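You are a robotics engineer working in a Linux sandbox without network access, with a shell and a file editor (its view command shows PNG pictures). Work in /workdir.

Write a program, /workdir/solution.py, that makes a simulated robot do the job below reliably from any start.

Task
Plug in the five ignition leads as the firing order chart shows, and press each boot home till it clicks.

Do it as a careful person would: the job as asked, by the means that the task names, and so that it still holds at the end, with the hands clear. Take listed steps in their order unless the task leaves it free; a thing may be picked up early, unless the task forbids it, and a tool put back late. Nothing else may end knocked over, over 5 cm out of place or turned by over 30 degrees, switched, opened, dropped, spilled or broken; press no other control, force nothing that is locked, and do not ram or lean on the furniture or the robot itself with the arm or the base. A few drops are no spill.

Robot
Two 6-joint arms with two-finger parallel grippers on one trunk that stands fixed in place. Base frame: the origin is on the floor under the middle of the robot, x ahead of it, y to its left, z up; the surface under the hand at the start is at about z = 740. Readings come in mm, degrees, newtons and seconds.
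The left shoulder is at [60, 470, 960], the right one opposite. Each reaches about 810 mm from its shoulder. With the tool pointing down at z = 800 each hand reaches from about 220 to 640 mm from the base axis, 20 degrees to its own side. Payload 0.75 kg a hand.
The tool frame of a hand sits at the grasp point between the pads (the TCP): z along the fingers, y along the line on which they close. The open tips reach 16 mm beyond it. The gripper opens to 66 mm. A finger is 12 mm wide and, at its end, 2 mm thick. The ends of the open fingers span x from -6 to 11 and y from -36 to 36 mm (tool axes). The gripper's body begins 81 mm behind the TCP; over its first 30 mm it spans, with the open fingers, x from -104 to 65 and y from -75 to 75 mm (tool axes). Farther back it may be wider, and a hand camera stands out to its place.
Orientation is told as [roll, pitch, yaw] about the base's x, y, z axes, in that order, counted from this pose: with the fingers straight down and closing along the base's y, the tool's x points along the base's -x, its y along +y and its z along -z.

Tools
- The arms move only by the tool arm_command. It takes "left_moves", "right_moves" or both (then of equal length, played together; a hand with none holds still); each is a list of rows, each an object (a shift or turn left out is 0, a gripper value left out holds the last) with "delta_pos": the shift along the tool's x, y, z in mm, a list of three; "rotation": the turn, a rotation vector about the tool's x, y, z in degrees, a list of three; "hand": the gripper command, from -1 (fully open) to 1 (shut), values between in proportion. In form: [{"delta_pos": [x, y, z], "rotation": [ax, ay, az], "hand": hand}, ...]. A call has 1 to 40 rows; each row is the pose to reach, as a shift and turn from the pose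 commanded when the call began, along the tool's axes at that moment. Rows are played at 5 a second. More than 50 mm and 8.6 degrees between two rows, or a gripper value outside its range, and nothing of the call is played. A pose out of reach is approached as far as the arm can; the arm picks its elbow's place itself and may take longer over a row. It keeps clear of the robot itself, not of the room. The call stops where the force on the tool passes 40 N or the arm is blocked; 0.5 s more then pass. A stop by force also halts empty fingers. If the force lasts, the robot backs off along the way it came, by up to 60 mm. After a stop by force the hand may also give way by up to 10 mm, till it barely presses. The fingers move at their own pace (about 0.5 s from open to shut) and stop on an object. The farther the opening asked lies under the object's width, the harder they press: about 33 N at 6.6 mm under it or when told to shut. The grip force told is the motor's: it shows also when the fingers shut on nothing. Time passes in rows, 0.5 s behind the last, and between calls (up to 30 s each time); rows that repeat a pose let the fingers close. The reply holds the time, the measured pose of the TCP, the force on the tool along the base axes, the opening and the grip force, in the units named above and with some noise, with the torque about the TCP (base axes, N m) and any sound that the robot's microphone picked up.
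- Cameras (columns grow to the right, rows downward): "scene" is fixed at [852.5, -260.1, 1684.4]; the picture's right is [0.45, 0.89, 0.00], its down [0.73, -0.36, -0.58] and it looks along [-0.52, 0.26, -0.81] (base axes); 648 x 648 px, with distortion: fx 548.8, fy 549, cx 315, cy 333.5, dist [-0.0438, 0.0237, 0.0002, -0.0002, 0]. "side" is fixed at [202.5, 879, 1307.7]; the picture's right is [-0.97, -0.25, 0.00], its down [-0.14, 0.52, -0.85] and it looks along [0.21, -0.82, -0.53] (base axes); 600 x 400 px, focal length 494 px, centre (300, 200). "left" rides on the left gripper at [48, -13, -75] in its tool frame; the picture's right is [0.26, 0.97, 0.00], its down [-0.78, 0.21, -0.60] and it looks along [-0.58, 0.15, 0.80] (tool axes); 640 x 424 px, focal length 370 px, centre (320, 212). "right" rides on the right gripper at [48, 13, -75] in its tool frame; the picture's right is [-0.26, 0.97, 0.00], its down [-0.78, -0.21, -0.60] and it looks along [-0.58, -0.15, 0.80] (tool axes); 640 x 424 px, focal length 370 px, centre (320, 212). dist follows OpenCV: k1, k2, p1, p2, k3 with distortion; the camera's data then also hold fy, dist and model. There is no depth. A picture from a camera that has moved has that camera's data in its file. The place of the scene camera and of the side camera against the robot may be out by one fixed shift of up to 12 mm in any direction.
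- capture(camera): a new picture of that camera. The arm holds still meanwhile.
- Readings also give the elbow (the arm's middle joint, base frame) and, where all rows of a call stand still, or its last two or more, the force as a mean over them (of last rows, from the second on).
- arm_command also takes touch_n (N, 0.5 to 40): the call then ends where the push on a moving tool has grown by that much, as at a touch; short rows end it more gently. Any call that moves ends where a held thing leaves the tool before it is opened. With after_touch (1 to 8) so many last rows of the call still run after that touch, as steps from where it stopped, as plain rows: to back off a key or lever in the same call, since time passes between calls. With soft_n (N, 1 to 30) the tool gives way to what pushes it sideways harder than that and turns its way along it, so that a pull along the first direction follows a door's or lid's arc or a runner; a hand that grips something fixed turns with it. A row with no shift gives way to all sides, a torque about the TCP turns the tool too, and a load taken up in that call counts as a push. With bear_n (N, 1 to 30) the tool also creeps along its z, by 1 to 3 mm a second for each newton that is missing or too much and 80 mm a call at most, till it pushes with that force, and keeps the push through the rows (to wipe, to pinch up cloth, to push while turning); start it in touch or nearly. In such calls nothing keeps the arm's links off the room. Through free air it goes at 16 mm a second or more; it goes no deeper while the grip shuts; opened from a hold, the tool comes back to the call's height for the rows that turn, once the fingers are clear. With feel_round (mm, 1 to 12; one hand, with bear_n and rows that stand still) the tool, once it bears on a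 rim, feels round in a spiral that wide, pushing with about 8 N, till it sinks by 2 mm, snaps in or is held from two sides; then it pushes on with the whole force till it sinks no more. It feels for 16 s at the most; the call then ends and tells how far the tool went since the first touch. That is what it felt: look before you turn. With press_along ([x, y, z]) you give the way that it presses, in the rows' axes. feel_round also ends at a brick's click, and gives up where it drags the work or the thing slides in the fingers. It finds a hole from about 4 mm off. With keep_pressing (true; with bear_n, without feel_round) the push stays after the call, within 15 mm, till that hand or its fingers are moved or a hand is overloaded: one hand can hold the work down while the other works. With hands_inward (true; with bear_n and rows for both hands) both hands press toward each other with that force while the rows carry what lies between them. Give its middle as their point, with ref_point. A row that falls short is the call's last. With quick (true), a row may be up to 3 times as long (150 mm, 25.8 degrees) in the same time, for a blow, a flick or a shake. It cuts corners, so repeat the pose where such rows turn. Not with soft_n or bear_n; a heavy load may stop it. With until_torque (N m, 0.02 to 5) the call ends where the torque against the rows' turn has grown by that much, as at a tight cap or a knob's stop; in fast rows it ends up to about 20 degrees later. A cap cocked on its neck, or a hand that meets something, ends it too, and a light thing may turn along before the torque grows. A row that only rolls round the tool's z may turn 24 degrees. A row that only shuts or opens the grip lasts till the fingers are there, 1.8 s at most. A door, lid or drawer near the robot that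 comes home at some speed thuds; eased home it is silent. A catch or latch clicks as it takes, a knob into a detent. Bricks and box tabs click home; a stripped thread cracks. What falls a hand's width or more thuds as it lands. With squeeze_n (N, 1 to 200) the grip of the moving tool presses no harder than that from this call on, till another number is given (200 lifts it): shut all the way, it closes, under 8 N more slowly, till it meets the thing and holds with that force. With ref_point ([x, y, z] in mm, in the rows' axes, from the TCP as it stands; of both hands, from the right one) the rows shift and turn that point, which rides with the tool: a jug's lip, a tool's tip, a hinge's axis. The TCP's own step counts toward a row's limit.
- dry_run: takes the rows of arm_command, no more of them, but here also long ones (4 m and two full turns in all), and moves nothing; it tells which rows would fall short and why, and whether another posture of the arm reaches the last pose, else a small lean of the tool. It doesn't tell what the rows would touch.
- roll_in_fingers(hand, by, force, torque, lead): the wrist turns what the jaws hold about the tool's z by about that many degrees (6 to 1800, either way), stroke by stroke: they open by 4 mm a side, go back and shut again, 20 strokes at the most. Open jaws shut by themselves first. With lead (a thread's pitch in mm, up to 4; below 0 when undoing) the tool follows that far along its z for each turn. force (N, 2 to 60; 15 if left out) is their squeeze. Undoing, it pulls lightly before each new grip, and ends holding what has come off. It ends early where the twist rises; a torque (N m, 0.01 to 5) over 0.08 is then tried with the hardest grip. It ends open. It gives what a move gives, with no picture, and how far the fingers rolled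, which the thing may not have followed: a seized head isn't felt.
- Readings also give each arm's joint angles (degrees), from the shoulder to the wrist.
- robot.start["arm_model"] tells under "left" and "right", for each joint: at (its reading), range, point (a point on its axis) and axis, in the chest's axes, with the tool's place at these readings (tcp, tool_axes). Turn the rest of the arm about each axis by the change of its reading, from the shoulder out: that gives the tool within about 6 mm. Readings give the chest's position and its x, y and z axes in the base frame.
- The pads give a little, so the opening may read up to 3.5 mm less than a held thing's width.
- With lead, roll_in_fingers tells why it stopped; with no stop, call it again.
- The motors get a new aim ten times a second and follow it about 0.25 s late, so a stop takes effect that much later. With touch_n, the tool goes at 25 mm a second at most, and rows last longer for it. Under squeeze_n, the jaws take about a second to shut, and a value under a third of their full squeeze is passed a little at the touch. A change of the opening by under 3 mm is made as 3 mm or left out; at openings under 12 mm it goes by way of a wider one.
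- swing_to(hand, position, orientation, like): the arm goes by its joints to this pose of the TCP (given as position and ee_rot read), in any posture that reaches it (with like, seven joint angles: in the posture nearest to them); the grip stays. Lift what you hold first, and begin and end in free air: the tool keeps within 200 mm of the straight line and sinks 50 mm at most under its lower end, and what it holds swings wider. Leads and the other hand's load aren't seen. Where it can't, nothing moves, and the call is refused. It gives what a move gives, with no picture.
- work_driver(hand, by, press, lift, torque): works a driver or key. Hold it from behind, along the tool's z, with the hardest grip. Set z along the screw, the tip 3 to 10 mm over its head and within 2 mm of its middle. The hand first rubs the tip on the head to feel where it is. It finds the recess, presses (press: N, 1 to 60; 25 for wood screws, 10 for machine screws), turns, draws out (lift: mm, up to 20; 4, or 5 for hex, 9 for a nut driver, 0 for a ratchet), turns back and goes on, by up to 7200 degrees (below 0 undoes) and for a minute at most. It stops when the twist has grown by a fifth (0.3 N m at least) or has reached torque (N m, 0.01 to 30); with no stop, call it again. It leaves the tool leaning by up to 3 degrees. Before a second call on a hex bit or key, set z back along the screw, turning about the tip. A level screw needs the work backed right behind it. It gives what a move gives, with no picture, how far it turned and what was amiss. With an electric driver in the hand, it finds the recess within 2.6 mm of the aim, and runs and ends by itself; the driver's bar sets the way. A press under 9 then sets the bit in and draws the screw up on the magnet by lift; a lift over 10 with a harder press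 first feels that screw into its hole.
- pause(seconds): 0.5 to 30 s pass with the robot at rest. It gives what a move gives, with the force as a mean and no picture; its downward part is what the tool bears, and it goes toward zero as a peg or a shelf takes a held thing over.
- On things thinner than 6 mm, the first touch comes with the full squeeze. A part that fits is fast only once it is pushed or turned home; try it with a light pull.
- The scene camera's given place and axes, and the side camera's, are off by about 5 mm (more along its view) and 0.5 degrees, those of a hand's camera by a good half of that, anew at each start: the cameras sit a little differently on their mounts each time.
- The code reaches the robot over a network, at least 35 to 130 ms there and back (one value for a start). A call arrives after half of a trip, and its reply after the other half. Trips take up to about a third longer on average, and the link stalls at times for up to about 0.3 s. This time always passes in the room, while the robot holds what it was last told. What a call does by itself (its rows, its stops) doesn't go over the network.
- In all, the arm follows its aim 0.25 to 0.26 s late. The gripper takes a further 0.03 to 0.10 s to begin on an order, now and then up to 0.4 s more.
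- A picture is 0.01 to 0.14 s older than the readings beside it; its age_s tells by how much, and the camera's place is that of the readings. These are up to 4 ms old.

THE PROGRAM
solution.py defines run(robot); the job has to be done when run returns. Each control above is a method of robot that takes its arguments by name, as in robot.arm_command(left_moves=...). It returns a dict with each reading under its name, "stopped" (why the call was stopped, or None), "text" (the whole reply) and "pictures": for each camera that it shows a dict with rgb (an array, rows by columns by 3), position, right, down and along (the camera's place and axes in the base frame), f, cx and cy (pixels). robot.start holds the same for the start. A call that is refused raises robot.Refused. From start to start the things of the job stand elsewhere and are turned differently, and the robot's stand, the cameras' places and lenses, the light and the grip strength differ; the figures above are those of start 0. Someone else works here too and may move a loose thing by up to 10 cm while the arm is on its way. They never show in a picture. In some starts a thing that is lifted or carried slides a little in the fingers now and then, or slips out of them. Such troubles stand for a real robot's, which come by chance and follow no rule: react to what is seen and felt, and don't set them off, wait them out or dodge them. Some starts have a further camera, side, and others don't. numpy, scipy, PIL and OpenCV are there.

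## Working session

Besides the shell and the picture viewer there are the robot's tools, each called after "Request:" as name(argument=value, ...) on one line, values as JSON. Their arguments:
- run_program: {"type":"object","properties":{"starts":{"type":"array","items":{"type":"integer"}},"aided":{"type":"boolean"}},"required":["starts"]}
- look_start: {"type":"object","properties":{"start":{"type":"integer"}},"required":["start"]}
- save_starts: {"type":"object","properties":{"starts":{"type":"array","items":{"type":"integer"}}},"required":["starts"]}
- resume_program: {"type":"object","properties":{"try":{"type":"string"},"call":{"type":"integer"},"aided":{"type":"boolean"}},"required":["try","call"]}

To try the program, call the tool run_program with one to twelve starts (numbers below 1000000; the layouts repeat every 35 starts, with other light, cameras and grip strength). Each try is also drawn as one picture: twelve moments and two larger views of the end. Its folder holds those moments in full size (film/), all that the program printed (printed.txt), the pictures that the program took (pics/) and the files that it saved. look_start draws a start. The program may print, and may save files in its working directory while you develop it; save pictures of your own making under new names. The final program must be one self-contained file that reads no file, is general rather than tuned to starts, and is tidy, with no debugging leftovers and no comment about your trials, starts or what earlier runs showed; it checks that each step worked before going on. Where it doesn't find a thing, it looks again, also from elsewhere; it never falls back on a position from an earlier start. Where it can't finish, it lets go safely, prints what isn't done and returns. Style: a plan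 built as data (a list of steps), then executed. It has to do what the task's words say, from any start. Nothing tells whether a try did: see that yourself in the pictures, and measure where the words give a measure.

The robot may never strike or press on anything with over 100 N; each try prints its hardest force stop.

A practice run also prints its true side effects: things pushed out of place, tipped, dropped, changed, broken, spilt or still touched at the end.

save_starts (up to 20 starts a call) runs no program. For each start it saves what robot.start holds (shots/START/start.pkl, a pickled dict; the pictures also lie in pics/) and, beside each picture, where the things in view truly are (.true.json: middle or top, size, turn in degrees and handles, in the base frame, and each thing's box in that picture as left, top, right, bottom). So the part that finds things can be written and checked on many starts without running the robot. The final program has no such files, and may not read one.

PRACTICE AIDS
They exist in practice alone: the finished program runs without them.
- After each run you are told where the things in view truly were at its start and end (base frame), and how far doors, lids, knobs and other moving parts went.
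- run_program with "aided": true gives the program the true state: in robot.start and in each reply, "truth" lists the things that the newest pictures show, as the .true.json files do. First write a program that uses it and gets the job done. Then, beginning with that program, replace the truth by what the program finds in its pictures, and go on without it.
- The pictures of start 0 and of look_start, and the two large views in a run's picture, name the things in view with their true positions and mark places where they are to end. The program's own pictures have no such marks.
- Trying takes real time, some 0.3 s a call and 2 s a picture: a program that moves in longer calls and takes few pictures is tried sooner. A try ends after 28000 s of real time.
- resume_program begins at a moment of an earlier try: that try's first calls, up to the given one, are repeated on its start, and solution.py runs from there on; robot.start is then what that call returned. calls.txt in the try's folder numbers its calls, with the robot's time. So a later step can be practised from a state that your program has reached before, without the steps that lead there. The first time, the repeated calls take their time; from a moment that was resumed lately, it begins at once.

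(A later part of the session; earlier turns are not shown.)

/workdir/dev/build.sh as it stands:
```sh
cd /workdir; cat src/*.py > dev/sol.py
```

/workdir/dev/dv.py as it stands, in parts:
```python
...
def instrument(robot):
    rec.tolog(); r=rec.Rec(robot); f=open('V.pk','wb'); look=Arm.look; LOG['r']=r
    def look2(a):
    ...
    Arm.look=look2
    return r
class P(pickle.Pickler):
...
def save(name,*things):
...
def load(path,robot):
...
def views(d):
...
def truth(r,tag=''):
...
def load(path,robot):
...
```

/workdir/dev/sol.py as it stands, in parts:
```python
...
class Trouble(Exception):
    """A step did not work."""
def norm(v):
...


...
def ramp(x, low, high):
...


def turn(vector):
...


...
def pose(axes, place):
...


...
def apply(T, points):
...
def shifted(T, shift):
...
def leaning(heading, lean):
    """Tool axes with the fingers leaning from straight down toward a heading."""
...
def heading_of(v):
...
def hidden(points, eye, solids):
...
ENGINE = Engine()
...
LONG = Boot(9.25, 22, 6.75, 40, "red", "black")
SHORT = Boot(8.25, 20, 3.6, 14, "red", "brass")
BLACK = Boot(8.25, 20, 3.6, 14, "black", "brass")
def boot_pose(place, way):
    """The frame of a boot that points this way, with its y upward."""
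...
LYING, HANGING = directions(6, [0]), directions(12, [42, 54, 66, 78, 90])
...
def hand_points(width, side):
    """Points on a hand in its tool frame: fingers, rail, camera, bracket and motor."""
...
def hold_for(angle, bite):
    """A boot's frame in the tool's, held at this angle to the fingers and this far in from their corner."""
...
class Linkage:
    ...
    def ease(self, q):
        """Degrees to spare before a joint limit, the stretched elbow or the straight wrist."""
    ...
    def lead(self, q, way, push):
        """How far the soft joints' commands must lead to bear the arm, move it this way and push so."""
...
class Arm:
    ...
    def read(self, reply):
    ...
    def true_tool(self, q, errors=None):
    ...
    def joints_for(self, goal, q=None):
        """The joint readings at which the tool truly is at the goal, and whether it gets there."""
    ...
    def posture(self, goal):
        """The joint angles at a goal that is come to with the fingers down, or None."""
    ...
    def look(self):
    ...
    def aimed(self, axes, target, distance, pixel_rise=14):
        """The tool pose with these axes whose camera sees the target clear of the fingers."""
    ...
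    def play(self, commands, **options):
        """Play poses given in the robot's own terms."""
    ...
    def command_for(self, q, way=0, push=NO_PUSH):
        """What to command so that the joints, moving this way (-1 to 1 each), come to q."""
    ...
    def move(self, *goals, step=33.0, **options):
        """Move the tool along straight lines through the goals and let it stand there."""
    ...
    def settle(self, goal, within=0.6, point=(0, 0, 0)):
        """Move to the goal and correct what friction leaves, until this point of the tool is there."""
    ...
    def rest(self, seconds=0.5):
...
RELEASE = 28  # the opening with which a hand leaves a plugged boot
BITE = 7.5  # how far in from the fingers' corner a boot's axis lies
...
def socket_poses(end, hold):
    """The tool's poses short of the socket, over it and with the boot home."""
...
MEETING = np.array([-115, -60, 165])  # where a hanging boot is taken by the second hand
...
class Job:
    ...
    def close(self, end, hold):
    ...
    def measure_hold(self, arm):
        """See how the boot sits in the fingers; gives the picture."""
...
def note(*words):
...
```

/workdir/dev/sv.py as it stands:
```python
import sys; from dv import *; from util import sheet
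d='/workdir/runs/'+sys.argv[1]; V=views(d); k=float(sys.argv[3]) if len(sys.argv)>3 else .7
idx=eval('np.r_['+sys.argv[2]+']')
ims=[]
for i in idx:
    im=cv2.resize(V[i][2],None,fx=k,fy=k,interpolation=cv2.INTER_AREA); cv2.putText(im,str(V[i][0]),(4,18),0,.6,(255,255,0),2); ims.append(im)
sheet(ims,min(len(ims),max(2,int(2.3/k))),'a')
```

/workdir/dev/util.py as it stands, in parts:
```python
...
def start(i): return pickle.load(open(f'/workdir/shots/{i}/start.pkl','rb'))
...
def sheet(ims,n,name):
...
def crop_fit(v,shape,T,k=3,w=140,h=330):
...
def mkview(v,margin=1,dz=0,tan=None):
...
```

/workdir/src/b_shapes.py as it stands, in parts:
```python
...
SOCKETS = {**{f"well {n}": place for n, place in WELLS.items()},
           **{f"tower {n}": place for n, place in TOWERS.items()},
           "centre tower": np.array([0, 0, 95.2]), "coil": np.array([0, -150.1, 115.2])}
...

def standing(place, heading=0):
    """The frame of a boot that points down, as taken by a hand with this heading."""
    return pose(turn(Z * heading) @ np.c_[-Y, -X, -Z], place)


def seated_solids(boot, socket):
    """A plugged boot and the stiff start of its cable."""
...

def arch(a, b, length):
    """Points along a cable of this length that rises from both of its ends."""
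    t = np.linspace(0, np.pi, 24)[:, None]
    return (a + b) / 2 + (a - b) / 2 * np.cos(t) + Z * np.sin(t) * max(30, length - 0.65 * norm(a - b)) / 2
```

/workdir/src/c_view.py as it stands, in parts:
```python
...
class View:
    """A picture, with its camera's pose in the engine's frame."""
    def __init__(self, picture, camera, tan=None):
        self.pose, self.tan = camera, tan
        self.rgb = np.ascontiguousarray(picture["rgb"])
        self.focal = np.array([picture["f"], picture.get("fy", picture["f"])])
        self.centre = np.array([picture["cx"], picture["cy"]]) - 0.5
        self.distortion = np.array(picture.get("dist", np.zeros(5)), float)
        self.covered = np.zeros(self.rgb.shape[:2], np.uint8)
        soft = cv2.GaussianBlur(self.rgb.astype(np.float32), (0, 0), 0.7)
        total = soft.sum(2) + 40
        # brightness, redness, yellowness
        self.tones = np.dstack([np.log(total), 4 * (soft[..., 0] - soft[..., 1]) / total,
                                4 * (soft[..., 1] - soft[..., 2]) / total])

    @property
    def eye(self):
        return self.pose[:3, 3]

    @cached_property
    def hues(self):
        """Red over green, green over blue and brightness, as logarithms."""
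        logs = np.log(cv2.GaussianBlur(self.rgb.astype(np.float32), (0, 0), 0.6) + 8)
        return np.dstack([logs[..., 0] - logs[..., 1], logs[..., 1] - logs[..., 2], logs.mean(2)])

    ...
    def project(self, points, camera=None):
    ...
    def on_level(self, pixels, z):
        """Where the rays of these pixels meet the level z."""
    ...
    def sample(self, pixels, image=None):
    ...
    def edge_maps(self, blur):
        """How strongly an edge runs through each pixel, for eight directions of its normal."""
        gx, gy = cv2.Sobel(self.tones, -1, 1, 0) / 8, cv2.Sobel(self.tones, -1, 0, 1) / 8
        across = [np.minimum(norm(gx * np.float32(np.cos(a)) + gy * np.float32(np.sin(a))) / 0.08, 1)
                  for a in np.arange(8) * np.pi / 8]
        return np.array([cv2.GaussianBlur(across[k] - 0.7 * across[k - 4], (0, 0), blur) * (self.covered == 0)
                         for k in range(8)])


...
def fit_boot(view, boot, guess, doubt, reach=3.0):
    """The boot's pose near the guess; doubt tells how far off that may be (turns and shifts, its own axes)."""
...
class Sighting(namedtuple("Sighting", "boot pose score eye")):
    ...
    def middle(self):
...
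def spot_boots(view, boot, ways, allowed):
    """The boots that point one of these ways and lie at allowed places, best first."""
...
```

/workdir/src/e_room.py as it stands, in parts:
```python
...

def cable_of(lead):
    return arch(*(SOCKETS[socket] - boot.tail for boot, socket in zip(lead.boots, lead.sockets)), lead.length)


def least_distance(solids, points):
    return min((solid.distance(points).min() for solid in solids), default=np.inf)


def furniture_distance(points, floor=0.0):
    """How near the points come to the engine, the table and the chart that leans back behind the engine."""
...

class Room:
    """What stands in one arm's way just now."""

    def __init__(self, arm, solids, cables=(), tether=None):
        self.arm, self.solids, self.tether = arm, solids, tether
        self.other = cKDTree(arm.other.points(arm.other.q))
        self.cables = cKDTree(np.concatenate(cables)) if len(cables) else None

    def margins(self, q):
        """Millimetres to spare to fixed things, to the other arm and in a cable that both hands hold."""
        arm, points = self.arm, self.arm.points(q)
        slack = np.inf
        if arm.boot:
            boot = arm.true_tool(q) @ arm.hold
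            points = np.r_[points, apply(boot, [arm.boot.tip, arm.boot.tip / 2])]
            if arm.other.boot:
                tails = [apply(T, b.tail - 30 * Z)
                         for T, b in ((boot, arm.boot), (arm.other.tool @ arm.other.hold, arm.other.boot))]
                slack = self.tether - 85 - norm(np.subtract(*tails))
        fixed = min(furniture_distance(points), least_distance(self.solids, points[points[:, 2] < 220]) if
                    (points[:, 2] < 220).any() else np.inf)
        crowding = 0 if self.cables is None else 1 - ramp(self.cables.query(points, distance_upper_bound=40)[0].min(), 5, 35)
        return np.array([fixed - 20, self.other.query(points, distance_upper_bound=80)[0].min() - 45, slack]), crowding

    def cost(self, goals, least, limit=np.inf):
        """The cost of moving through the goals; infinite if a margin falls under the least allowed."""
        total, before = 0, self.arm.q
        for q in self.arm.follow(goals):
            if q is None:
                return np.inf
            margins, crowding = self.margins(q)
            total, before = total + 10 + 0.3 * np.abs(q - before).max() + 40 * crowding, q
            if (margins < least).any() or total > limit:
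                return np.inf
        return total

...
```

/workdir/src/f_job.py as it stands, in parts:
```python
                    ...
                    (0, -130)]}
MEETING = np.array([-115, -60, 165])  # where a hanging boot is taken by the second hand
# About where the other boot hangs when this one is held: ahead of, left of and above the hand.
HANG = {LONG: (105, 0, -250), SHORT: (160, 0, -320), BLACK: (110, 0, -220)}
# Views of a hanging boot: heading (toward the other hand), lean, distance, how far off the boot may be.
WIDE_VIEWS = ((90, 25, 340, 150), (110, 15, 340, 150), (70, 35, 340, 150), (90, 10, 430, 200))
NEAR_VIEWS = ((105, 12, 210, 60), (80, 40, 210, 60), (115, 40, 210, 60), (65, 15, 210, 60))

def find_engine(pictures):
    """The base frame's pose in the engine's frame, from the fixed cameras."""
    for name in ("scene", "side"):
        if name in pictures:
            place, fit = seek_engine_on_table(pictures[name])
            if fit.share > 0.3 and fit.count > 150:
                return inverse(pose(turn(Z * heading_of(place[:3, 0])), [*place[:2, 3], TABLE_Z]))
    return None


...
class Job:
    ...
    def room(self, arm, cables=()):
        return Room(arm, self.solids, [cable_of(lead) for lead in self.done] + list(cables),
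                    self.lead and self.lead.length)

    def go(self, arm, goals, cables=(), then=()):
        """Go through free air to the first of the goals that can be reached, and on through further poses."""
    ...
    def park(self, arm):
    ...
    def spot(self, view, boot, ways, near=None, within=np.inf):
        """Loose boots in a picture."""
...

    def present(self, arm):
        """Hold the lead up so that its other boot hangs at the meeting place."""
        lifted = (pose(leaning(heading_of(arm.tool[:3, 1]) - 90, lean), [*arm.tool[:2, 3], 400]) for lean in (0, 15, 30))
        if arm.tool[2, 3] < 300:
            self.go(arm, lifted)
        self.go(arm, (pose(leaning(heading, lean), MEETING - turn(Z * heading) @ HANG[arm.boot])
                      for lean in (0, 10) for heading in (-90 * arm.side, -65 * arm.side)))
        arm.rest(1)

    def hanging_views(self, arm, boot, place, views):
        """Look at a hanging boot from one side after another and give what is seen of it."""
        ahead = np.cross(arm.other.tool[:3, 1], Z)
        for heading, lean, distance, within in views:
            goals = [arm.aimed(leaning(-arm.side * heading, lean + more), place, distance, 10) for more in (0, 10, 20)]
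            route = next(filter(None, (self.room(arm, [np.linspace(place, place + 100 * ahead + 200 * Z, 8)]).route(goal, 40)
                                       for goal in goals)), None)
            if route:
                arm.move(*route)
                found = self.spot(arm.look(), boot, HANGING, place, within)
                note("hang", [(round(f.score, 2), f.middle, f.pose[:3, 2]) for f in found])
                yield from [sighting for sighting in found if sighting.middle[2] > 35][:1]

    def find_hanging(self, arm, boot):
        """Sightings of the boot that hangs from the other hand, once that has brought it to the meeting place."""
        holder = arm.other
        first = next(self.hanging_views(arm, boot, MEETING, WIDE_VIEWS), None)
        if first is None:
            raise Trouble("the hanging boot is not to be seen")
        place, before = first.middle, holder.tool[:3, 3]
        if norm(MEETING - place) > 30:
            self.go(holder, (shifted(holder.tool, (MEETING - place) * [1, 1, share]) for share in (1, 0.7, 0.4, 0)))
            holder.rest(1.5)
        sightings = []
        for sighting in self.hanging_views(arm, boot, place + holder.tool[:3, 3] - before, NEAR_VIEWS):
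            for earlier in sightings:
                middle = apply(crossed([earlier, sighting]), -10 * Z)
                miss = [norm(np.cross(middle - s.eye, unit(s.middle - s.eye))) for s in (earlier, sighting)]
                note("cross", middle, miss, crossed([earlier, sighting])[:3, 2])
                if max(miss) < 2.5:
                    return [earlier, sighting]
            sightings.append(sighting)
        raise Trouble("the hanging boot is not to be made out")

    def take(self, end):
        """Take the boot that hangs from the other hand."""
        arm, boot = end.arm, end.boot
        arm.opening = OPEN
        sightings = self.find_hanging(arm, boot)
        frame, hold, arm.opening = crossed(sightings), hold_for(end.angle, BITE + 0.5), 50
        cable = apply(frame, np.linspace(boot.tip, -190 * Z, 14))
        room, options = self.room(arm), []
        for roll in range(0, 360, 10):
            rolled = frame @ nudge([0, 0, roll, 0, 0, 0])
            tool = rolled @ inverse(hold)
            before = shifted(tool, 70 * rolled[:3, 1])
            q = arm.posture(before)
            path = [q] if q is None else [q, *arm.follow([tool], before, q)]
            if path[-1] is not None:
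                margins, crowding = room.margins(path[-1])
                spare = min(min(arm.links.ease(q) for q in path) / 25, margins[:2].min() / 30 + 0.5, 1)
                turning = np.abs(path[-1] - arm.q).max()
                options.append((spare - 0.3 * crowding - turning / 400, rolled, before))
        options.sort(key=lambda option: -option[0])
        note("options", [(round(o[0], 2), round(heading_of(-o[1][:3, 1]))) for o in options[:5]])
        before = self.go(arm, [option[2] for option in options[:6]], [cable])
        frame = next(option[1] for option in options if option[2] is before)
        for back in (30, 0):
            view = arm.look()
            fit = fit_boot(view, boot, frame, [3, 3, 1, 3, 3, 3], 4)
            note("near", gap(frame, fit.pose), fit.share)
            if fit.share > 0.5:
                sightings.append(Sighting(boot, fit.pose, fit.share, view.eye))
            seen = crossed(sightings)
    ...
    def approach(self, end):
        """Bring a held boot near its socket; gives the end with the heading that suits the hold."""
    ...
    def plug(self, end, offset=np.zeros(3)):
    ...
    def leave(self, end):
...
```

View /workdir/v/a.png

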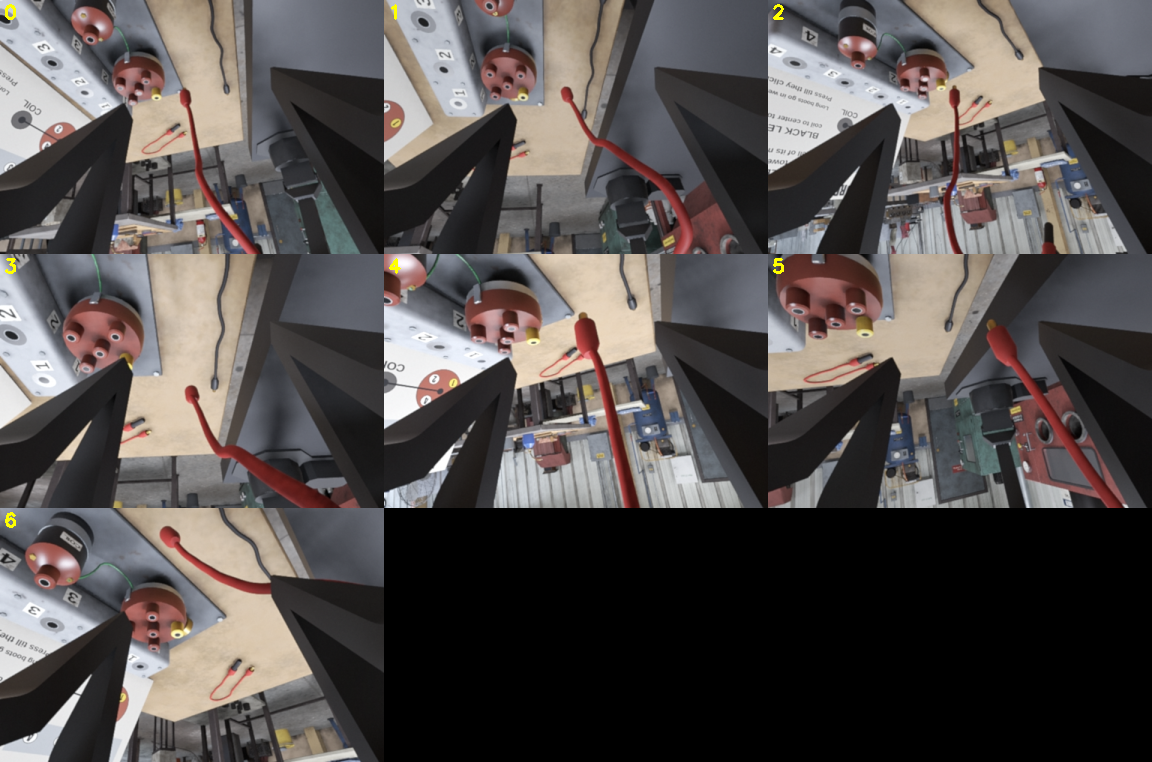

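```bash
cd /workdir/dev; cat > t9.py <<'EOF'
from dv import *; from util import *
def tones(w,mode):
    soft = cv2.GaussianBlur(w.rgb.astype(np.float32), (0, 0), 0.7)
    if mode=='log': return w.tones
    if mode=='lin': soft=255*(soft/255)**2.2
    if mode=='lin2': soft=cv2.GaussianBlur(255*(w.rgb.astype(np.float32)/255)**2.2,(0,0),.7)
    total=cv2.GaussianBlur(soft.sum(2),(0,0),4)+40
    return np.dstack([soft.sum(2),4*(soft[...,0]-soft[...,1]),4*(soft[...,1]-soft[...,2])]),total
old=View.nearest_edges
def ne(self, pixels, normals, reach, strength):
    steps = np.arange(-reach - 0.5, reach + 0.75, 0.5)
    lines = pixels[:, None] + steps[:, None] * normals[:, None]
    tones = np.mean([self.sample(lines + k * normals[:, None, ::-1] * [1, -1],self.T) for k in (-1, 0, 1)], axis=0)
    tones = tones/(tones[...,:1].mean(1,keepdims=True)+40)
    rise, steps = strength(tones[:, 2:] - tones[:, :-2]), steps[1:-1]
    peaks = (rise[:, 1:-1] >= rise[:, 2:]) & (rise[:, 1:-1] > rise[:, :-2])
    merit = peaks * np.sqrt(np.maximum(rise[:, 1:-1], 0)) * np.exp(-1.4 * (steps[1:-1] / reach) ** 2)
    best = merit.argmax(1) + 1
    a, b, c = (rise[np.arange(len(rise)), best + k] for k in (-1, 0, 1))
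    offset = steps[best] + 0.25 * np.clip((a - c) / np.minimum(a - 2 * b + c, -1e-9), -1, 1)
    return pixels + offset[:, None] * normals, np.clip((b - 0.012) / 0.05, 0, 1) * (merit.max(1) > 0)
R={}
for s in (3,10,12,16,19,15):
    V=pickle.load(open(f'/workdir/runs/015_start{s}/V.pk','rb'))
    for v in V:
        w=mkview(v,5)
        for boot,nm in((LONG,'L'),(SHORT,'S'),(BLACK,'B')):
            View.nearest_edges=old
            for f in spot_boots(w,boot,LYING,lambda p:~hidden(p+Z*2,w.eye,ENGINE.solids)):
                if f.score<.7: continue
                for mode in('log','srgb','lin'):
                    if mode!='log': w.T=tones(w,mode)[0]; View.nearest_edges=ne
                    else: View.nearest_edges=old
                    g=f.pose
                    for _ in range(2): fit=fit_boot(w,boot,g,[2,15,1,50,50,50],2); g=fit.pose
                    m=apply(g,-10*Z); t=w.on_level(w.project(m),boot.radius)
                    R.setdefault((nm,mode),[]).append((norm(m-w.eye)/norm(t-w.eye),fit.share))
for k,v in R.items(): print(k,len(v),np.median(v,0).round(3)*100,np.std(v,0)*100)
V=views('/workdir/runs/022_start0'); w=mkview(V[2],5,tan=np.array([.09,.13,5.12])); View.nearest_edges=old
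f=spot_boots(w,SHORT,HANGING,lambda p:norm(p-MEETING)<150)[0]; ims=[crop_fit(w,SHORT,f.pose,8,150,220)]
View.nearest_edges=ne; w.T=tones(w,'srgb')[0]; f=spot_boots(w,SHORT,HANGING,lambda p:norm(p-MEETING)<150)[0]; print(f.middle); ims.append(crop_fit(w,SHORT,f.pose,8,150,220))
ims.append(crop_fit(w,SHORT,boot_pose(np.array([-101,-60,175.5])+10*np.array([.02,.36,-.93]),[.02,.36,-.93]),8,150,220))
sheet(ims,3,'a')
EOF
python3 t9.py
```

```text
('L', 'log') 27 [100.8  81.8] [0.93 4.87]
('L', 'srgb') 27 [99.9 84.3] [0.46 3.67]
('L', 'lin') 27 [98.6 70.7] [0.9  5.64]
('B', 'log') 20 [101.1  81.1] [1.09 6.72]
('B', 'srgb') 20 [99.9 78.9] [0.79 6.93]
('B', 'lin') 20 [97.5 75.2] [0.82 6.41]
('S', 'log') 20 [100.1  76.2] [1.23 3.23]
('S', 'srgb') 20 [100.1  76.6] [0.49 3.23]
('S', 'lin') 20 [100.1  60.3] [2.38 7.02]
[-94.53 -45.15 168.4 ]
```

View /workdir/v/a.png

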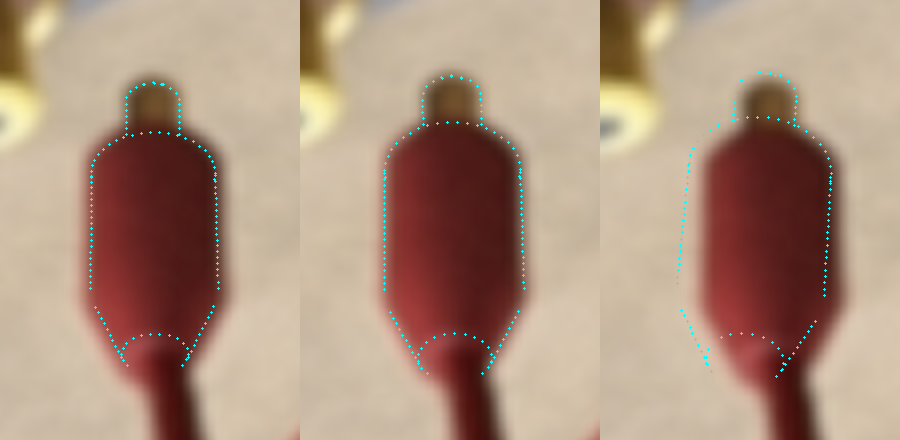

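```bash
cd /workdir; python3 - <<'EOF'
p='src/c_view.py'; s=open(p).read()
a=s.index("        total = soft.sum(2) + 40"); b=s.index("    @property\n    def eye")
s=s[:a]+'''        # brightness, redness, yellowness
        self.tones = np.dstack([soft.sum(2) + 60, 4 * (soft[..., 0] - soft[..., 1]), 4 * (soft[..., 1] - soft[..., 2])])

'''+s[b:]
s=s.replace('''        rise, steps = strength(tones[:, 2:] - tones[:, :-2]), steps[1:-1]
''','''        rise, steps = strength(tones[:, 2:] - tones[:, :-2]) / tones[..., :1].mean(1), steps[1:-1]
''')
s=s.replace('''        gx, gy = cv2.Sobel(self.tones, -1, 1, 0) / 8, cv2.Sobel(self.tones, -1, 0, 1) / 8
''','''        gx, gy = (cv2.Sobel(self.tones, -1, *order) / 8 / self.tones[..., :1] for order in ((1, 0), (0, 1)))
''')
open(p,'w').write(s)

p='src/b_shapes.py'; s=open(p).read()
s=s[:s.index("def arch(")]+'''def cable_between(a, b, length):
    """Points along a stiff cable that leaves two boots, each given by its kind and its frame."""
    tails = np.array([apply(frame, boot.tail) for boot, frame in (a, b)])
    t = np.linspace(0, 1, 30)[:, None]
    curves = [(1 - t) ** 2 * ((1 + 2 * t) * tails[0] - 3 * t * reach * a[1][:3, 2])
              + t ** 2 * ((3 - 2 * t) * tails[1] - 3 * (1 - t) * reach * b[1][:3, 2]) for reach in range(20, 300, 20)]
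    return min(curves, key=lambda curve: abs(norm(np.diff(curve, axis=0)).sum() - length))
'''
s=s.replace("\n\n\n\n\ndef standing","\n\n\ndef standing")
open(p,'w').write(s)

p='src/e_room.py'; s=open(p).read()
s=s.replace('''def cable_of(lead):
    return arch(*(SOCKETS[socket] - boot.tail for boot, socket in zip(lead.boots, lead.sockets)), lead.length)
''','''def cable_of(lead):
    return cable_between(*zip(lead.boots, (standing(SOCKETS[socket]) for socket in lead.sockets)), lead.length)
''')
open(p,'w').write(s)

p='src/f_job.py'; s=open(p).read()
a=s.index("    def hanging_views("); b=s.index("    def find_hanging(")
s=s[:a]+'''    def hanging_cable(self, holder, boot, frame):
        return cable_between((holder.boot, holder.tool @ holder.hold), (boot, frame), self.lead.length)

    def hanging_views(self, arm, boot, place, views):
        """Look at a hanging boot from one side after another and give what is seen of it."""
        cable = self.hanging_cable(arm.other, boot, standing(place))
        for heading, lean, distance, within in views:
            room = self.room(arm, [cable])
            goals = [arm.aimed(leaning(-arm.side * heading, lean + more), place, distance, 10) for more in (0, 10, -10)]
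            goals = [T for T in goals if cKDTree(cable).query(apply(T, hand_points(66, arm.side)))[0].min() > 45]
            route = next(filter(None, (room.route(goal, 40) for goal in goals)), None)
            note("view from", heading, len(goals), bool(route))
            if route:
                arm.move(*route)
                found = self.spot(arm.look(), boot, HANGING, place, within)
                note("hang", [(round(f.score, 2), f.middle, f.pose[:3, 2]) for f in found])
                yield from [sighting for sighting in found if sighting.middle[2] > 35][:1]

'''+s[b:]
s=s.replace("        cable = apply(frame, np.linspace(boot.tip, -190 * Z, 14))\n        room, options = self.room(arm), []",
"        cable = self.hanging_cable(arm.other, boot, frame)\n        room, options = self.room(arm, [cable[:-6]]), []")
s=s.replace("before = self.go(arm, [option[2] for option in options[:6]], [cable])","before = self.go(arm, [option[2] for option in options[:6]], [cable, apply(frame, [boot.tip])])")
a=s.index("WIDE_VIEWS ="); b=s.index("\n\ndef find_engine")
s=s[:a]+'''WIDE_VIEWS = ((80, 40, 320, 150), (105, 40, 320, 150), (55, 40, 320, 150), (80, 25, 420, 200))
NEAR_VIEWS = ((60, 42, 220, 60), (105, 42, 220, 60), (82, 58, 220, 60), (125, 35, 220, 60), (40, 35, 220, 60))
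'''+s[b:]
s=s.replace("for heading in (-90 * arm.side, -65 * arm.side)))","for heading in -arm.side * np.array([45, 60, 75, 90])))")
open(p,'w').write(s)
EOF
sh dev/build.sh; cd dev; python3 t6.py; cd ..; cat > solution.py <<'EOF'
import sys; sys.path.insert(0,'/workdir/dev')
from dv import *
def run(robot):
    robot=instrument(robot); job,A,B=load('/workdir/runs/018_start0/presented.st',robot)
    try:
        L,R=job.arms
        job.present(L)
        job.take(B); save('taken',job,A,B)
        A=job.approach(A); B=job.approach(B); save('near',job,A,B); truth(robot)
        job.plug(A); job.leave(A); job.park(L); truth(robot); job.plug(B); job.leave(B); job.park(R); truth(robot)
        save('done',job,A,B)
    except Exception: traceback.print_exc(file=sys.stdout)
EOF
```

```text
3 2.0 rl0.79 rl0.31 rs0.23 rl0.71 rs0.58 bs0.95 rs0.36 bs0.98 bs0.81 rl0.95 rl0.96 rl0.75 rs0.94 rs0.93 rl0.37 rs0.97 rs0.95 bs0.31 missed {('red short boot', (375.0, 550.0, 748.0))}
10 2.2 rl0.89 rs0.94 rl0.99 rs0.92 rs0.23 bs1.00 rl1.00 rs0.42 bs0.96 rl1.00 rl0.81 rs0.44 rs0.42 rl0.98 rl0.76 rs0.92 rs0.35 bs0.67 rs0.82 bs0.67 missed set()
12 1.9 rs0.24 rl0.88 rl0.30 rs0.27 bs0.32 rl0.41 rs0.34 bs0.72 rl0.98 rl0.75 rs0.84 bs0.93 rl0.33 rs0.84 bs0.59 rl0.78 bs0.95 missed set()
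16 1.9 rl0.99 rl0.74 rs0.87 rs0.31 rl0.56 rl0.54 rs0.96 rs0.92 bs0.22 rl0.39 bs1.00 bs0.90 rl0.95 rs0.94 rl0.80 rl0.52 rs0.79 rs0.40 bs0.72 rl1.00 rs0.95 missed set()
19 2.2 rl1.00 rs0.75 rs0.55 rl0.56 rs0.85 bs0.41 bs0.94 rl0.94 rl0.66 rs0.81 rs0.70 bs0.70 rl1.00 rs0.48 bs0.84 rl0.27 rs0.86 rs0.65 bs1.00 missed {('red long boot', (358.0, 320.0, 754.0))}
15 2.0 rl0.91 rs0.34 rl0.99 rs0.79 bs0.67 rl0.40 rs0.28 bs0.69 rl0.94 rs0.59 rl0.44 rs0.36 bs0.44 rl0.27 bs0.96 bs0.76 missed set()
```

Request:
resume_program(try="018_start0", call=58, aided=true)

```text
start 0: the program ran to its end; ended at 111 s after 4 calls; force stops 0; side effects: spark lead b is still touched; picture: runs/023_start0/film.png
truly, at the start (base frame, mm): red ignition lead middle [517.0, 479.0, 744.0]; red short boot middle [402.0, 426.0, 748.0], turned 126.0 degrees; red long boot middle [423.0, 377.0, 749.0], turned 126.0 degrees; red ignition lead middle [437.0, 321.0, 744.0]; red short boot middle [319.0, 277.0, 748.0], turned 122.0 degrees; red long boot middle [337.0, 226.0, 749.0], turned 122.0 degrees; red ignition lead middle [495.0, -293.0, 744.0]; red short boot middle [395.0, -216.0, 748.0], turned 65.0 degrees; red long boot middle [362.0, -258.0, 749.0], turned 65.0 degrees; red ignition lead middle [371.0, -294.0, 746.0]; red short boot middle [243.0, -269.0, 748.0], turned 113.0 degrees; red long boot middle [253.0, -321.0, 749.0], turned 113.0 degrees; black ignition lead middle [228.0, 72.0, 744.0]; black short boot middle [225.0, 229.0, 748.0], turned 1.0 degrees; black short boot middle [231.0, -85.0, 748.0], turned -179.0 degrees
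truly, at the end (base frame, mm): red ignition lead middle [517.0, 479.0, 744.0]; red short boot middle [402.0, 426.0, 748.0], turned 126.0 degrees; red long boot middle [423.0, 377.0, 749.0], turned 126.0 degrees; red ignition lead middle [317.0, -3.0, 1078.0]; red short boot middle [319.0, 46.0, 903.0], turned -100.0 degrees; red long boot middle [200.0, 83.0, 1132.0], turned -12.0 degrees; red ignition lead middle [495.0, -293.0, 744.0]; red short boot middle [395.0, -216.0, 748.0], turned 65.0 degrees; red long boot middle [362.0, -258.0, 749.0], turned 65.0 degrees; red ignition lead middle [371.0, -294.0, 746.0]; red short boot middle [243.0, -269.0, 748.0], turned 113.0 degrees; red long boot middle [253.0, -321.0, 749.0], turned 113.0 degrees; black ignition lead middle [228.0, 72.0, 744.0]; black short boot middle [225.0, 229.0, 748.0], turned 1.0 degrees; black short boot middle [231.0, -85.0, 748.0], turned -179.0 degrees
```

```bash
cd /workdir; cat runs/023_start0/log.txt; cd dev; python3 sv.py 023_start0 '0:len(V)' .6
```

```text
view from 80 3 True
  view 0 right call 4 t=111
hang [(np.float64(0.79), array([-73.8 ,  -1.1 , 159.52]), array([-0.19,  0.26, -0.95]))]
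Traceback (most recent call last):
  File "solution.py", line 8, in run
    job.take(B); save('taken',job,A,B)
    ~~~~~~~~^^^
  File "/workdir/dev/sol.py", line 1320, in take
    sightings = self.find_hanging(arm, boot)
  File "/workdir/dev/sol.py", line 1303, in find_hanging
    self.go(holder, (shifted(holder.tool, (MEETING - place) * [1, 1, share]) for share in (1, 0.7, 0.4, 0)))
    ~~~~~~~^^^^^^^^^^^^^^^^^^^^^^^^^^^^^^^^^^^^^^^^^^^^^^^^^^^^^^^^^^^^^^^^^^^^^^^^^^^^^^^^^^^^^^^^^^^^^^^^^
  File "/workdir/dev/sol.py", line 1137, in go
    raise Trouble(f"the {arm.name} arm finds no free way")
sol.Trouble: the left arm finds no free way
```

View /workdir/v/a.png

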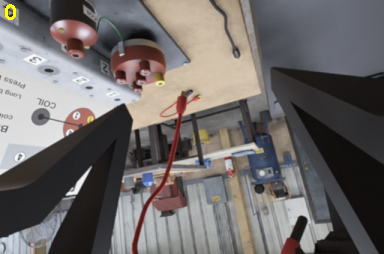

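```bash
cd /workdir/dev; cat > t10.py <<'EOF'
from dv import *
job,A,B=load('/workdir/runs/018_start0/presented.st',None)
L,R=job.arms
print(L.links.range.T)
for z in (415,450,485):
  for h in (-45,-60,-90):
    out=[]
    for p in ((-190,14),(-230,-45),(-150,40),(-115,-60),(-115,60),(-230,70)):
        for lean in (0,10):
            q=L.posture(pose(leaning(h,lean),[*p,z])); out.append('  -' if q is None else '%3d'%L.links.ease(q))
        out.append('|')
    print(z,h,' '.join(out))
print(L.posture(pose(leaning(-45,0),[-190,14,415])))
EOF
python3 t10.py
```

```text
[[-175. -104.    2. -175. -105. -175.]
 [ 175.   70.  178.  175.  126.  175.]]
415 -45   6  20 |   -  13 |   8  21 |   -   - |   8  22 |  13  24 |
415 -60   6  21 |   -  15 |   8  22 |   -   - |   8  22 |  13  25 |
415 -90   6  21 |   -  15 |   8  21 |   -   - |   8  20 |  13  25 |
450 -45   -  11 |   -   - |   -  13 |   -   - |   -  13 |   5  16 |
450 -60   -  12 |   -   - |   -  13 |   -   - |   -  13 |   5  17 |
450 -90   -  11 |   -   - |   -  12 |   -   - |   -  11 |   5  17 |
485 -45   -   - |   -   - |   -   - |   -   - |   -   0 |   -   7 |
485 -60   -   - |   -   - |   -   0 |   -   - |   -   0 |   -   9 |
485 -90   -   - |   -   - |   -   - |   -   - |   -   - |   -   8 |
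[ 70.    19.35  44.7   -1.85 117.11  21.69]
```

```bash
cd /workdir; python3 - <<'EOF'
p='src/e_room.py'; s=open(p).read()
a=s.index("class Room:"); b=s.index("    def cost(")
s=s[:a]+'''class Room:
    """What stands in one arm's way just now. A held lead's other end is at the anchor, or else dangles."""

    DANGLING = np.array([(150, 0, 0), (190, 0, -100), (150, 50, -200), (150, -50, -200), (120, 50, -280), (120, -50, -280)])

    def __init__(self, arm, solids, cables, anchor, length):
        self.arm, self.solids, self.anchor, self.length = arm, solids, anchor, length
        self.other = cKDTree(arm.other.points(arm.other.q))
        self.cables = cKDTree(np.concatenate([[(0, 0, -100)], *cables]))

    def margins(self, q):
        """Millimetres to spare to fixed things, to the other arm and in the held cable; and how near cables are."""
        arm, points, slack, crowding = self.arm, self.arm.points(q), np.inf, 0
        if arm.boot:
            tool = arm.true_tool(q)
            points = np.r_[points, apply(tool @ arm.hold, [arm.boot.tip, arm.boot.tip / 2])]
            if self.anchor is None:
                lead = tool[:3, 3] + self.DANGLING @ turn(Z * (heading_of(tool[:3, 1]) - 90)).T
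                lead[:, 2] = np.maximum(lead[:, 2], 60)
                crowding = 1 - ramp(min(furniture_distance(lead), self.cables.query(lead)[0].min()), 10, 50)
            else:
                slack = self.length - 85 - norm(apply(tool @ arm.hold, arm.boot.tail - 30 * Z) - self.anchor)
        fixed = min(furniture_distance(points), least_distance(self.solids, points[points[:, 2] < 220]))
        crowding += 1 - ramp(self.cables.query(points, distance_upper_bound=40)[0].min(), 5, 35)
        return np.array([fixed - 20, self.other.query(points, distance_upper_bound=80)[0].min() - 45, slack]), crowding

'''+s[b:]
s=s.replace("return min((solid.distance(points).min() for solid in solids), default=np.inf)","return min((solid.distance(points).min(initial=np.inf) for solid in solids), default=np.inf)")
open(p,'w').write(s)

p='src/f_job.py'; s=open(p).read()
s=s.replace('''        return Room(arm, self.solids, [cable_of(lead) for lead in self.done] + list(cables),
                    self.lead and self.lead.length)
''','''        anchor, lead = None, self.lead
        if arm.boot and arm.other.boot:
            anchor = apply(arm.other.tool @ arm.other.hold, arm.other.boot.tail - 30 * Z)
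        elif arm.boot and set(lead.sockets) & set(self.seated):
            anchor = next(SOCKETS[socket] + 60 * Z for socket in lead.sockets if socket in self.seated)
        return Room(arm, self.solids, [cable_of(lead) for lead in self.done] + list(cables), anchor, lead and lead.length)
''')
a=s.index("    def present("); b=s.index("    def hanging_cable(")
s=s[:a]+'''    @staticmethod
    def meeting(holder):
        """Where the second hand takes a boot that hangs from this one."""
        return np.array([-120, holder.base[1, 3] + 80 * holder.side, 135])

    def present(self, arm):
        """Hold the lead up so that its other boot hangs at the meeting place."""
        lifted = (pose(leaning(heading_of(arm.tool[:3, 1]) - 90, lean), [*arm.tool[:2, 3], 380]) for lean in (15, 30, 45))
        if arm.tool[2, 3] < 300:
            self.go(arm, lifted)
        self.go(arm, (pose(leaning(heading, lean), self.meeting(arm) - turn(Z * heading) @ HANG[arm.boot])
                      for lean in (15, 25, 35) for heading in -arm.side * np.array([50, 70, 90])))
        arm.rest(1)

'''+s[b:]
a=s.index("        holder = arm.other\n        first ="); b=s.index("        sightings = []\n")
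s=s[:a]+'''        holder, meeting = arm.other, self.meeting(arm.other)
        first = next(self.hanging_views(arm, boot, meeting, WIDE_VIEWS), None)
        if first is None:
            raise Trouble("the hanging boot is not to be seen")
        place, before = first.middle, holder.tool
        note("hang offset", turn(Z * (90 - heading_of(before[:3, 1]))) @ (place - before[:3, 3]))
        if (np.abs(meeting - place) > [25, 80, 35]).any():
            self.go(holder, [shifted(before, (meeting - place) * [share, 0, share]) for share in (1, 0.6, 0.3, 0)])
            holder.rest(1.5)
'''+s[b:]
s=s.replace("place + holder.tool[:3, 3] - before, NEAR_VIEWS","place + holder.tool[:3, 3] - before[:3, 3], NEAR_VIEWS")
s=s.replace("MEETING = np.array([-115, -60, 165])  # where a hanging boot is taken by the second hand\n","")
s=s.replace("HANG = {LONG: (105, 0, -250), SHORT: (160, 0, -320), BLACK: (110, 0, -220)}","HANG = {LONG: (105, 0, -240), SHORT: (150, 0, -300), BLACK: (120, 0, -200)}")
open(p,'w').write(s)
EOF
sh dev/build.sh; sed -i 's/    except Exception: traceback.print_exc(file=sys.stdout)/    except Exception: traceback.print_exc(file=sys.stdout); save("fail",job,A,B)/' solution.py
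```

```text
(no output)
```

Request:
resume_program(try="018_start0", call=58, aided=true)

```text
start 0: the program ran to its end; ended at 217 s after 78 calls; force stops 0; side effects: none; picture: runs/024_start0/film.png
truly, at the start (base frame, mm): red ignition lead middle [517.0, 479.0, 744.0]; red short boot middle [402.0, 426.0, 748.0], turned 126.0 degrees; red long boot middle [423.0, 377.0, 749.0], turned 126.0 degrees; red ignition lead middle [437.0, 321.0, 744.0]; red short boot middle [319.0, 277.0, 748.0], turned 122.0 degrees; red long boot middle [337.0, 226.0, 749.0], turned 122.0 degrees; red ignition lead middle [495.0, -293.0, 744.0]; red short boot middle [395.0, -216.0, 748.0], turned 65.0 degrees; red long boot middle [362.0, -258.0, 749.0], turned 65.0 degrees; red ignition lead middle [371.0, -294.0, 746.0]; red short boot middle [243.0, -269.0, 748.0], turned 113.0 degrees; red long boot middle [253.0, -321.0, 749.0], turned 113.0 degrees; black ignition lead middle [228.0, 72.0, 744.0]; black short boot middle [225.0, 229.0, 748.0], turned 1.0 degrees; black short boot middle [231.0, -85.0, 748.0], turned -179.0 degrees
truly, at the end (base frame, mm): red ignition lead middle [517.0, 479.0, 744.0]; red short boot middle [402.0, 426.0, 748.0], turned 126.0 degrees; red long boot middle [423.0, 377.0, 749.0], turned 126.0 degrees; red ignition lead middle [441.0, 46.0, 945.0]; red short boot middle [372.0, 34.0, 843.0], turned -155.0 degrees; red long boot middle [508.0, 42.0, 811.0], turned -76.0 degrees; red ignition lead middle [495.0, -293.0, 744.0]; red short boot middle [395.0, -216.0, 748.0], turned 65.0 degrees; red long boot middle [362.0, -258.0, 749.0], turned 65.0 degrees; red ignition lead middle [371.0,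 -294.0, 746.0]; red short boot middle [243.0, -269.0, 748.0], turned 113.0 degrees; red long boot middle [253.0, -321.0, 749.0], turned 113.0 degrees; black ignition lead middle [228.0, 72.0, 744.0]; black short boot middle [225.0, 229.0, 748.0], turned 1.0 degrees; black short boot middle [231.0, -85.0, 748.0], turned -179.0 degrees
```

```bash
cd /workdir; cat runs/024_start0/log.txt; cd dev; python3 sv.py 024_start0 '0:len(V)' .6
```

```text
view from 80 3 True
  view 0 right call 4 t=111
hang [(np.float64(0.62), array([-87.16,  47.8 , 163.61]), array([-0.2 ,  0.28, -0.94]))]
hang offset [  97.75   48.75 -210.79]
view from 60 3 True
  view 1 right call 8 t=118
hang [(np.float64(0.99), array([-116.65,   58.26,  128.37]), array([-0.22,  0.22, -0.95]))]
view from 105 3 True
  view 2 right call 10 t=121
hang [(np.float64(0.69), array([-118.38,   60.43,  127.76]), array([-0.22,  0.22, -0.95]))]
cross [-117.86   56.76  129.19] [np.float64(0.09821444420534402), np.float64(0.09581211117047285)] [-0.22  0.22 -0.95]
options [(np.float64(0.71), 83), (np.float64(0.53), 114), (np.float64(0.46), 93), (np.float64(0.44), 104), (np.float64(0.33), 74)]
  view 3 right call 12 t=125
near [ 1.31 -0.03 -0.    0.24  0.2  -0.26] 0.7232629886259744
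  view 4 right call 15 t=128
near [ 1.19  0.14  0.   -0.16  0.84 -0.49] 0.6428557667630984
width 15.3
  view 5 right call 19 t=133
hold [-0.17  0.2  -0.    1.16  0.24  0.57] 0.6420148414735554 69.97961772061754
saved taken call 19
ways well 2 [(-98, np.float64(0.79)), (-94, np.float64(0.79)), (-102, np.float64(0.79))]
ways tower 2 [(15, 1), (19, 1), (11, 1)]
saved near call 21
 [('rs', [402.0, 426.0, 748.0], 90), ('rl', [423.0, 377.0, 749.0], 90), ('rs', [335.0, 22.0, 893.0], 1), ('rl', [511.0, 81.0, 889.0], 1), ('rs', [395.0, -216.0, 748.0], 90), ('rl', [362.0, -258.0, 749.0], 90), ('rs', [243.0, -269.0, 748.0], 90), ('rl', [253.0, -321.0, 749.0], 90), ('bs', [225.0, 229.0, 748.0], 90), ('bs', [231.0, -85.0, 748.0], 90)]
  view 6 left call 25 t=146
hold [-0.69 -0.19 -0.    0.05  0.79 -0.19] 0.7581215344215804 103.8626502157565
engine [ 0.01  0.35  0.25 -1.16 -0.05  0.1 ] 80.15085181987789 0.5072838722777081 [-0.26 -0.03  0.02]
push 0 [ 1.04 -0.05  2.46] [-0.03 -0.18  0.15] [-0.64  0.44  2.5 ] None
push 0 [ 1.48 -0.02  0.65] [-0.03 -0.17  0.25] [ 0.26 -0.13  3.16] None
push 0 [ 1.15  0.12 -1.78] [-0.   -0.11  0.29] [-0.82  0.49  2.91] None
push 0 [ 1.   -0.09 -2.07] [-0.11 -0.16  0.17] [-0.2  1.   4.6] None
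push 4 [ 0.08  1.53 -6.65] [ 0.24  0.02 -0.14] [-1.65  0.74  3.23] None
push 4 [  0.48   1.71 -11.7 ] [0.4  0.19 0.04] [-1.26  0.5   3.01] None
push 4 [  0.45   1.44 -14.62] [0.29 0.08 0.01] [-0.99  0.19  4.04] None
push 4 [  0.46   1.35 -15.62] [0.29 0.08 0.01] [-2.23  1.91  5.84] None
push 4 [  0.47   1.26 -15.9 ] [ 0.21  0.16 -0.06] [-2.92  2.46  6.55] None
push 8 [  0.1    1.23 -19.43] [0.15 0.31 0.1 ] [-5.46  3.27  7.19] None
push 8 [  0.5    1.46 -22.15] [0.15 0.25 0.08] [-4.68  2.54  6.26] None
push 8 [  0.61   1.28 -22.94] [0.06 0.27 0.09] [-5.46  3.61  8.45] None
push 12 [  0.51   1.08 -23.62] [-0.16  0.18 -0.05] [ 4.42 -0.68  9.97] None
push 16 [  0.56   1.08 -24.04] [-0.18  0.05  0.01] [ 2.61 -0.29 11.83] None
push 20 [  0.47   1.09 -24.65] [-0.18  0.05  0.01] [ 1.27  0.1  15.12] None
push 24 [  0.2    1.38 -36.2 ] [0.38 0.13 0.1 ] [ 0.11 -2.27 10.41] None
  [48 arm_command] {'heard': 'snap'}
push 24 [  0.46   1.2  -40.52] [ 0.27  0.01 -0.04] [ 2.92 -1.46 16.46] snap
  view 7 left call 49 t=175
hold [-0.26  0.73 -0.   -0.08 -1.29  0.2 ] 0.31291000524293966 43.49449072876861
 [('rs', [402.0, 426.0, 748.0], 90), ('rl', [423.0, 377.0, 749.0], 90), ('rs', [336.0, 23.0, 896.0], 1), ('rl', [508.0, 42.0, 811.0], 0), ('rs', [395.0, -216.0, 748.0], 90), ('rl', [362.0, -258.0, 749.0], 90), ('rs', [243.0, -269.0, 748.0], 90), ('rl', [253.0, -321.0, 749.0], 90), ('bs', [225.0, 229.0, 748.0], 90), ('bs', [231.0, -85.0, 748.0], 90)]
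  view 8 right call 57 t=188
hold [-1.03 -0.33 -0.   -0.09  0.64  0.73] 0.6288682156461254 65.40229442719703
engine [ 0.    0.11 -0.17 -0.28 -0.43  1.19] 140.88811688332467 0.453016453001044 [ 1.2   0.03 -0.44]
push 0 [-1.42 -0.14 -0.57] [ 0.05  0.3  -0.03] [-0.6  -1.52  1.97] None
push 0 [-0.87 -0.3  -3.27] [-0.23  0.12  0.04] [-1.37 -3.12  4.86] None
push 0 [-0.81 -0.12 -3.57] [-0.02  0.08 -0.04] [-1.27 -1.38  6.23] None
push 4 [-0.87 -0.1  -3.87] [ 0.23 -0.16 -0.14] [-1.8  -0.87  7.79] None
push 8 [-0.96 -0.23 -7.64] [ 0.14  0.21 -0.14] [-0.05  0.47  6.64] None
push 8 [-0.9  -0.32 -8.34] [ 0.32  0.05 -0.21] [-1.46 -1.24  9.33] None
push 12 [-0.85 -0.36 -8.71] [0.23 0.02 0.01] [-1.19  1.19  9.51] None
push 16 [-0.95 -0.24 -9.22] [ 0.26  0.13 -0.1 ] [-0.86 -1.1  12.3 ] None
  [72 arm_command] {'heard': 'snap'}
push 20 [ -0.98  -0.43 -14.04] [0.08 0.47 0.12] [-0.26 -2.49 13.29] snap
  view 9 right call 73 t=208
hold [-0.03  0.04 -0.   -0.02 -0.08  0.03] 0.4445770507713443 46.23601328021981
 [('rs', [402.0, 426.0, 748.0], 90), ('rl', [423.0, 377.0, 749.0], 90), ('rs', [372.0, 34.0, 843.0], 0), ('rl', [508.0, 42.0, 811.0], 0), ('rs', [395.0, -216.0, 748.0], 90), ('rl', [362.0, -258.0, 749.0], 90), ('rs', [243.0, -269.0, 748.0], 90), ('rl', [253.0, -321.0, 749.0], 90), ('bs', [225.0, 229.0, 748.0], 90), ('bs', [231.0, -85.0, 748.0], 90)]
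saved done call 78
```

View /workdir/v/a.png

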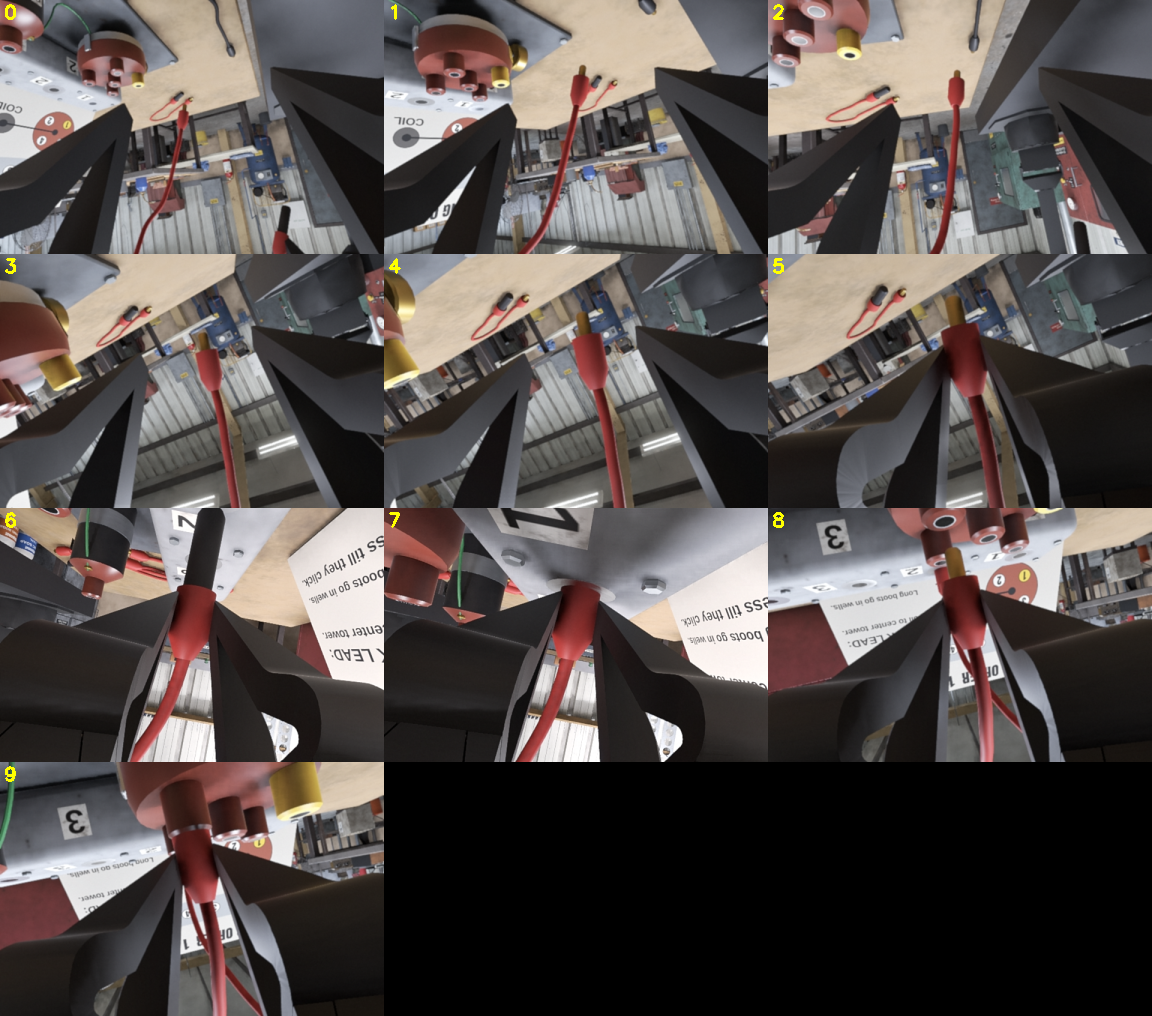

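```bash
cd /workdir; tail -3 runs/024_start0/calls.txt; cat > solution.py <<'EOF'
import sys; sys.path.insert(0,'/workdir/dev')
from dv import *
def run(robot):
    robot=instrument(robot); job,A,B=load('/workdir/runs/024_start0/done.st',robot)
    try:
        L,R=job.arms
        job.seated={}
        for end in (B,A):
            arm=end.arm; boot=end.boot; hold=hold_for(end.angle,BITE); P=socket_poses(end,hold); socket=SOCKETS[end.socket]
            arm.opening=RELEASE; job.go(arm,[P[3]]); arm.settle(P[2],1); job.close(end,hold); job.measure_hold(arm)
            tip=apply(arm.hold,boot.tip); start=arm.tool; q0=arm.q
            q=arm.joints_for(shifted(start,3*Z))[0]; way=np.sign(q-q0)*[0,1,1,1,1,1]
            for pull in range(0,48,4):
                arm.play([arm.command_for(q, way, (tip, start[:3, :3].T @ (pull * Z)))] * 3)
                print(pull,apply(arm.tool,tip)-socket,arm.force,arm.width)
                if arm.tool[2,3]-start[2,3]>8: break
            job.measure_hold(arm); truth(robot)
            arm.move(shifted(start,Z*(boot.pin+20))); job.measure_hold(arm); truth(robot)
            job.plug(end); job.leave(end); job.park(arm); job.seated={}
    except Exception: traceback.print_exc(file=sys.stdout); save("fail",job,A,B)
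EOF
```

```text
134 212.5 s arm_command
135 217.1 s arm_command
136 217.2 s capture
```

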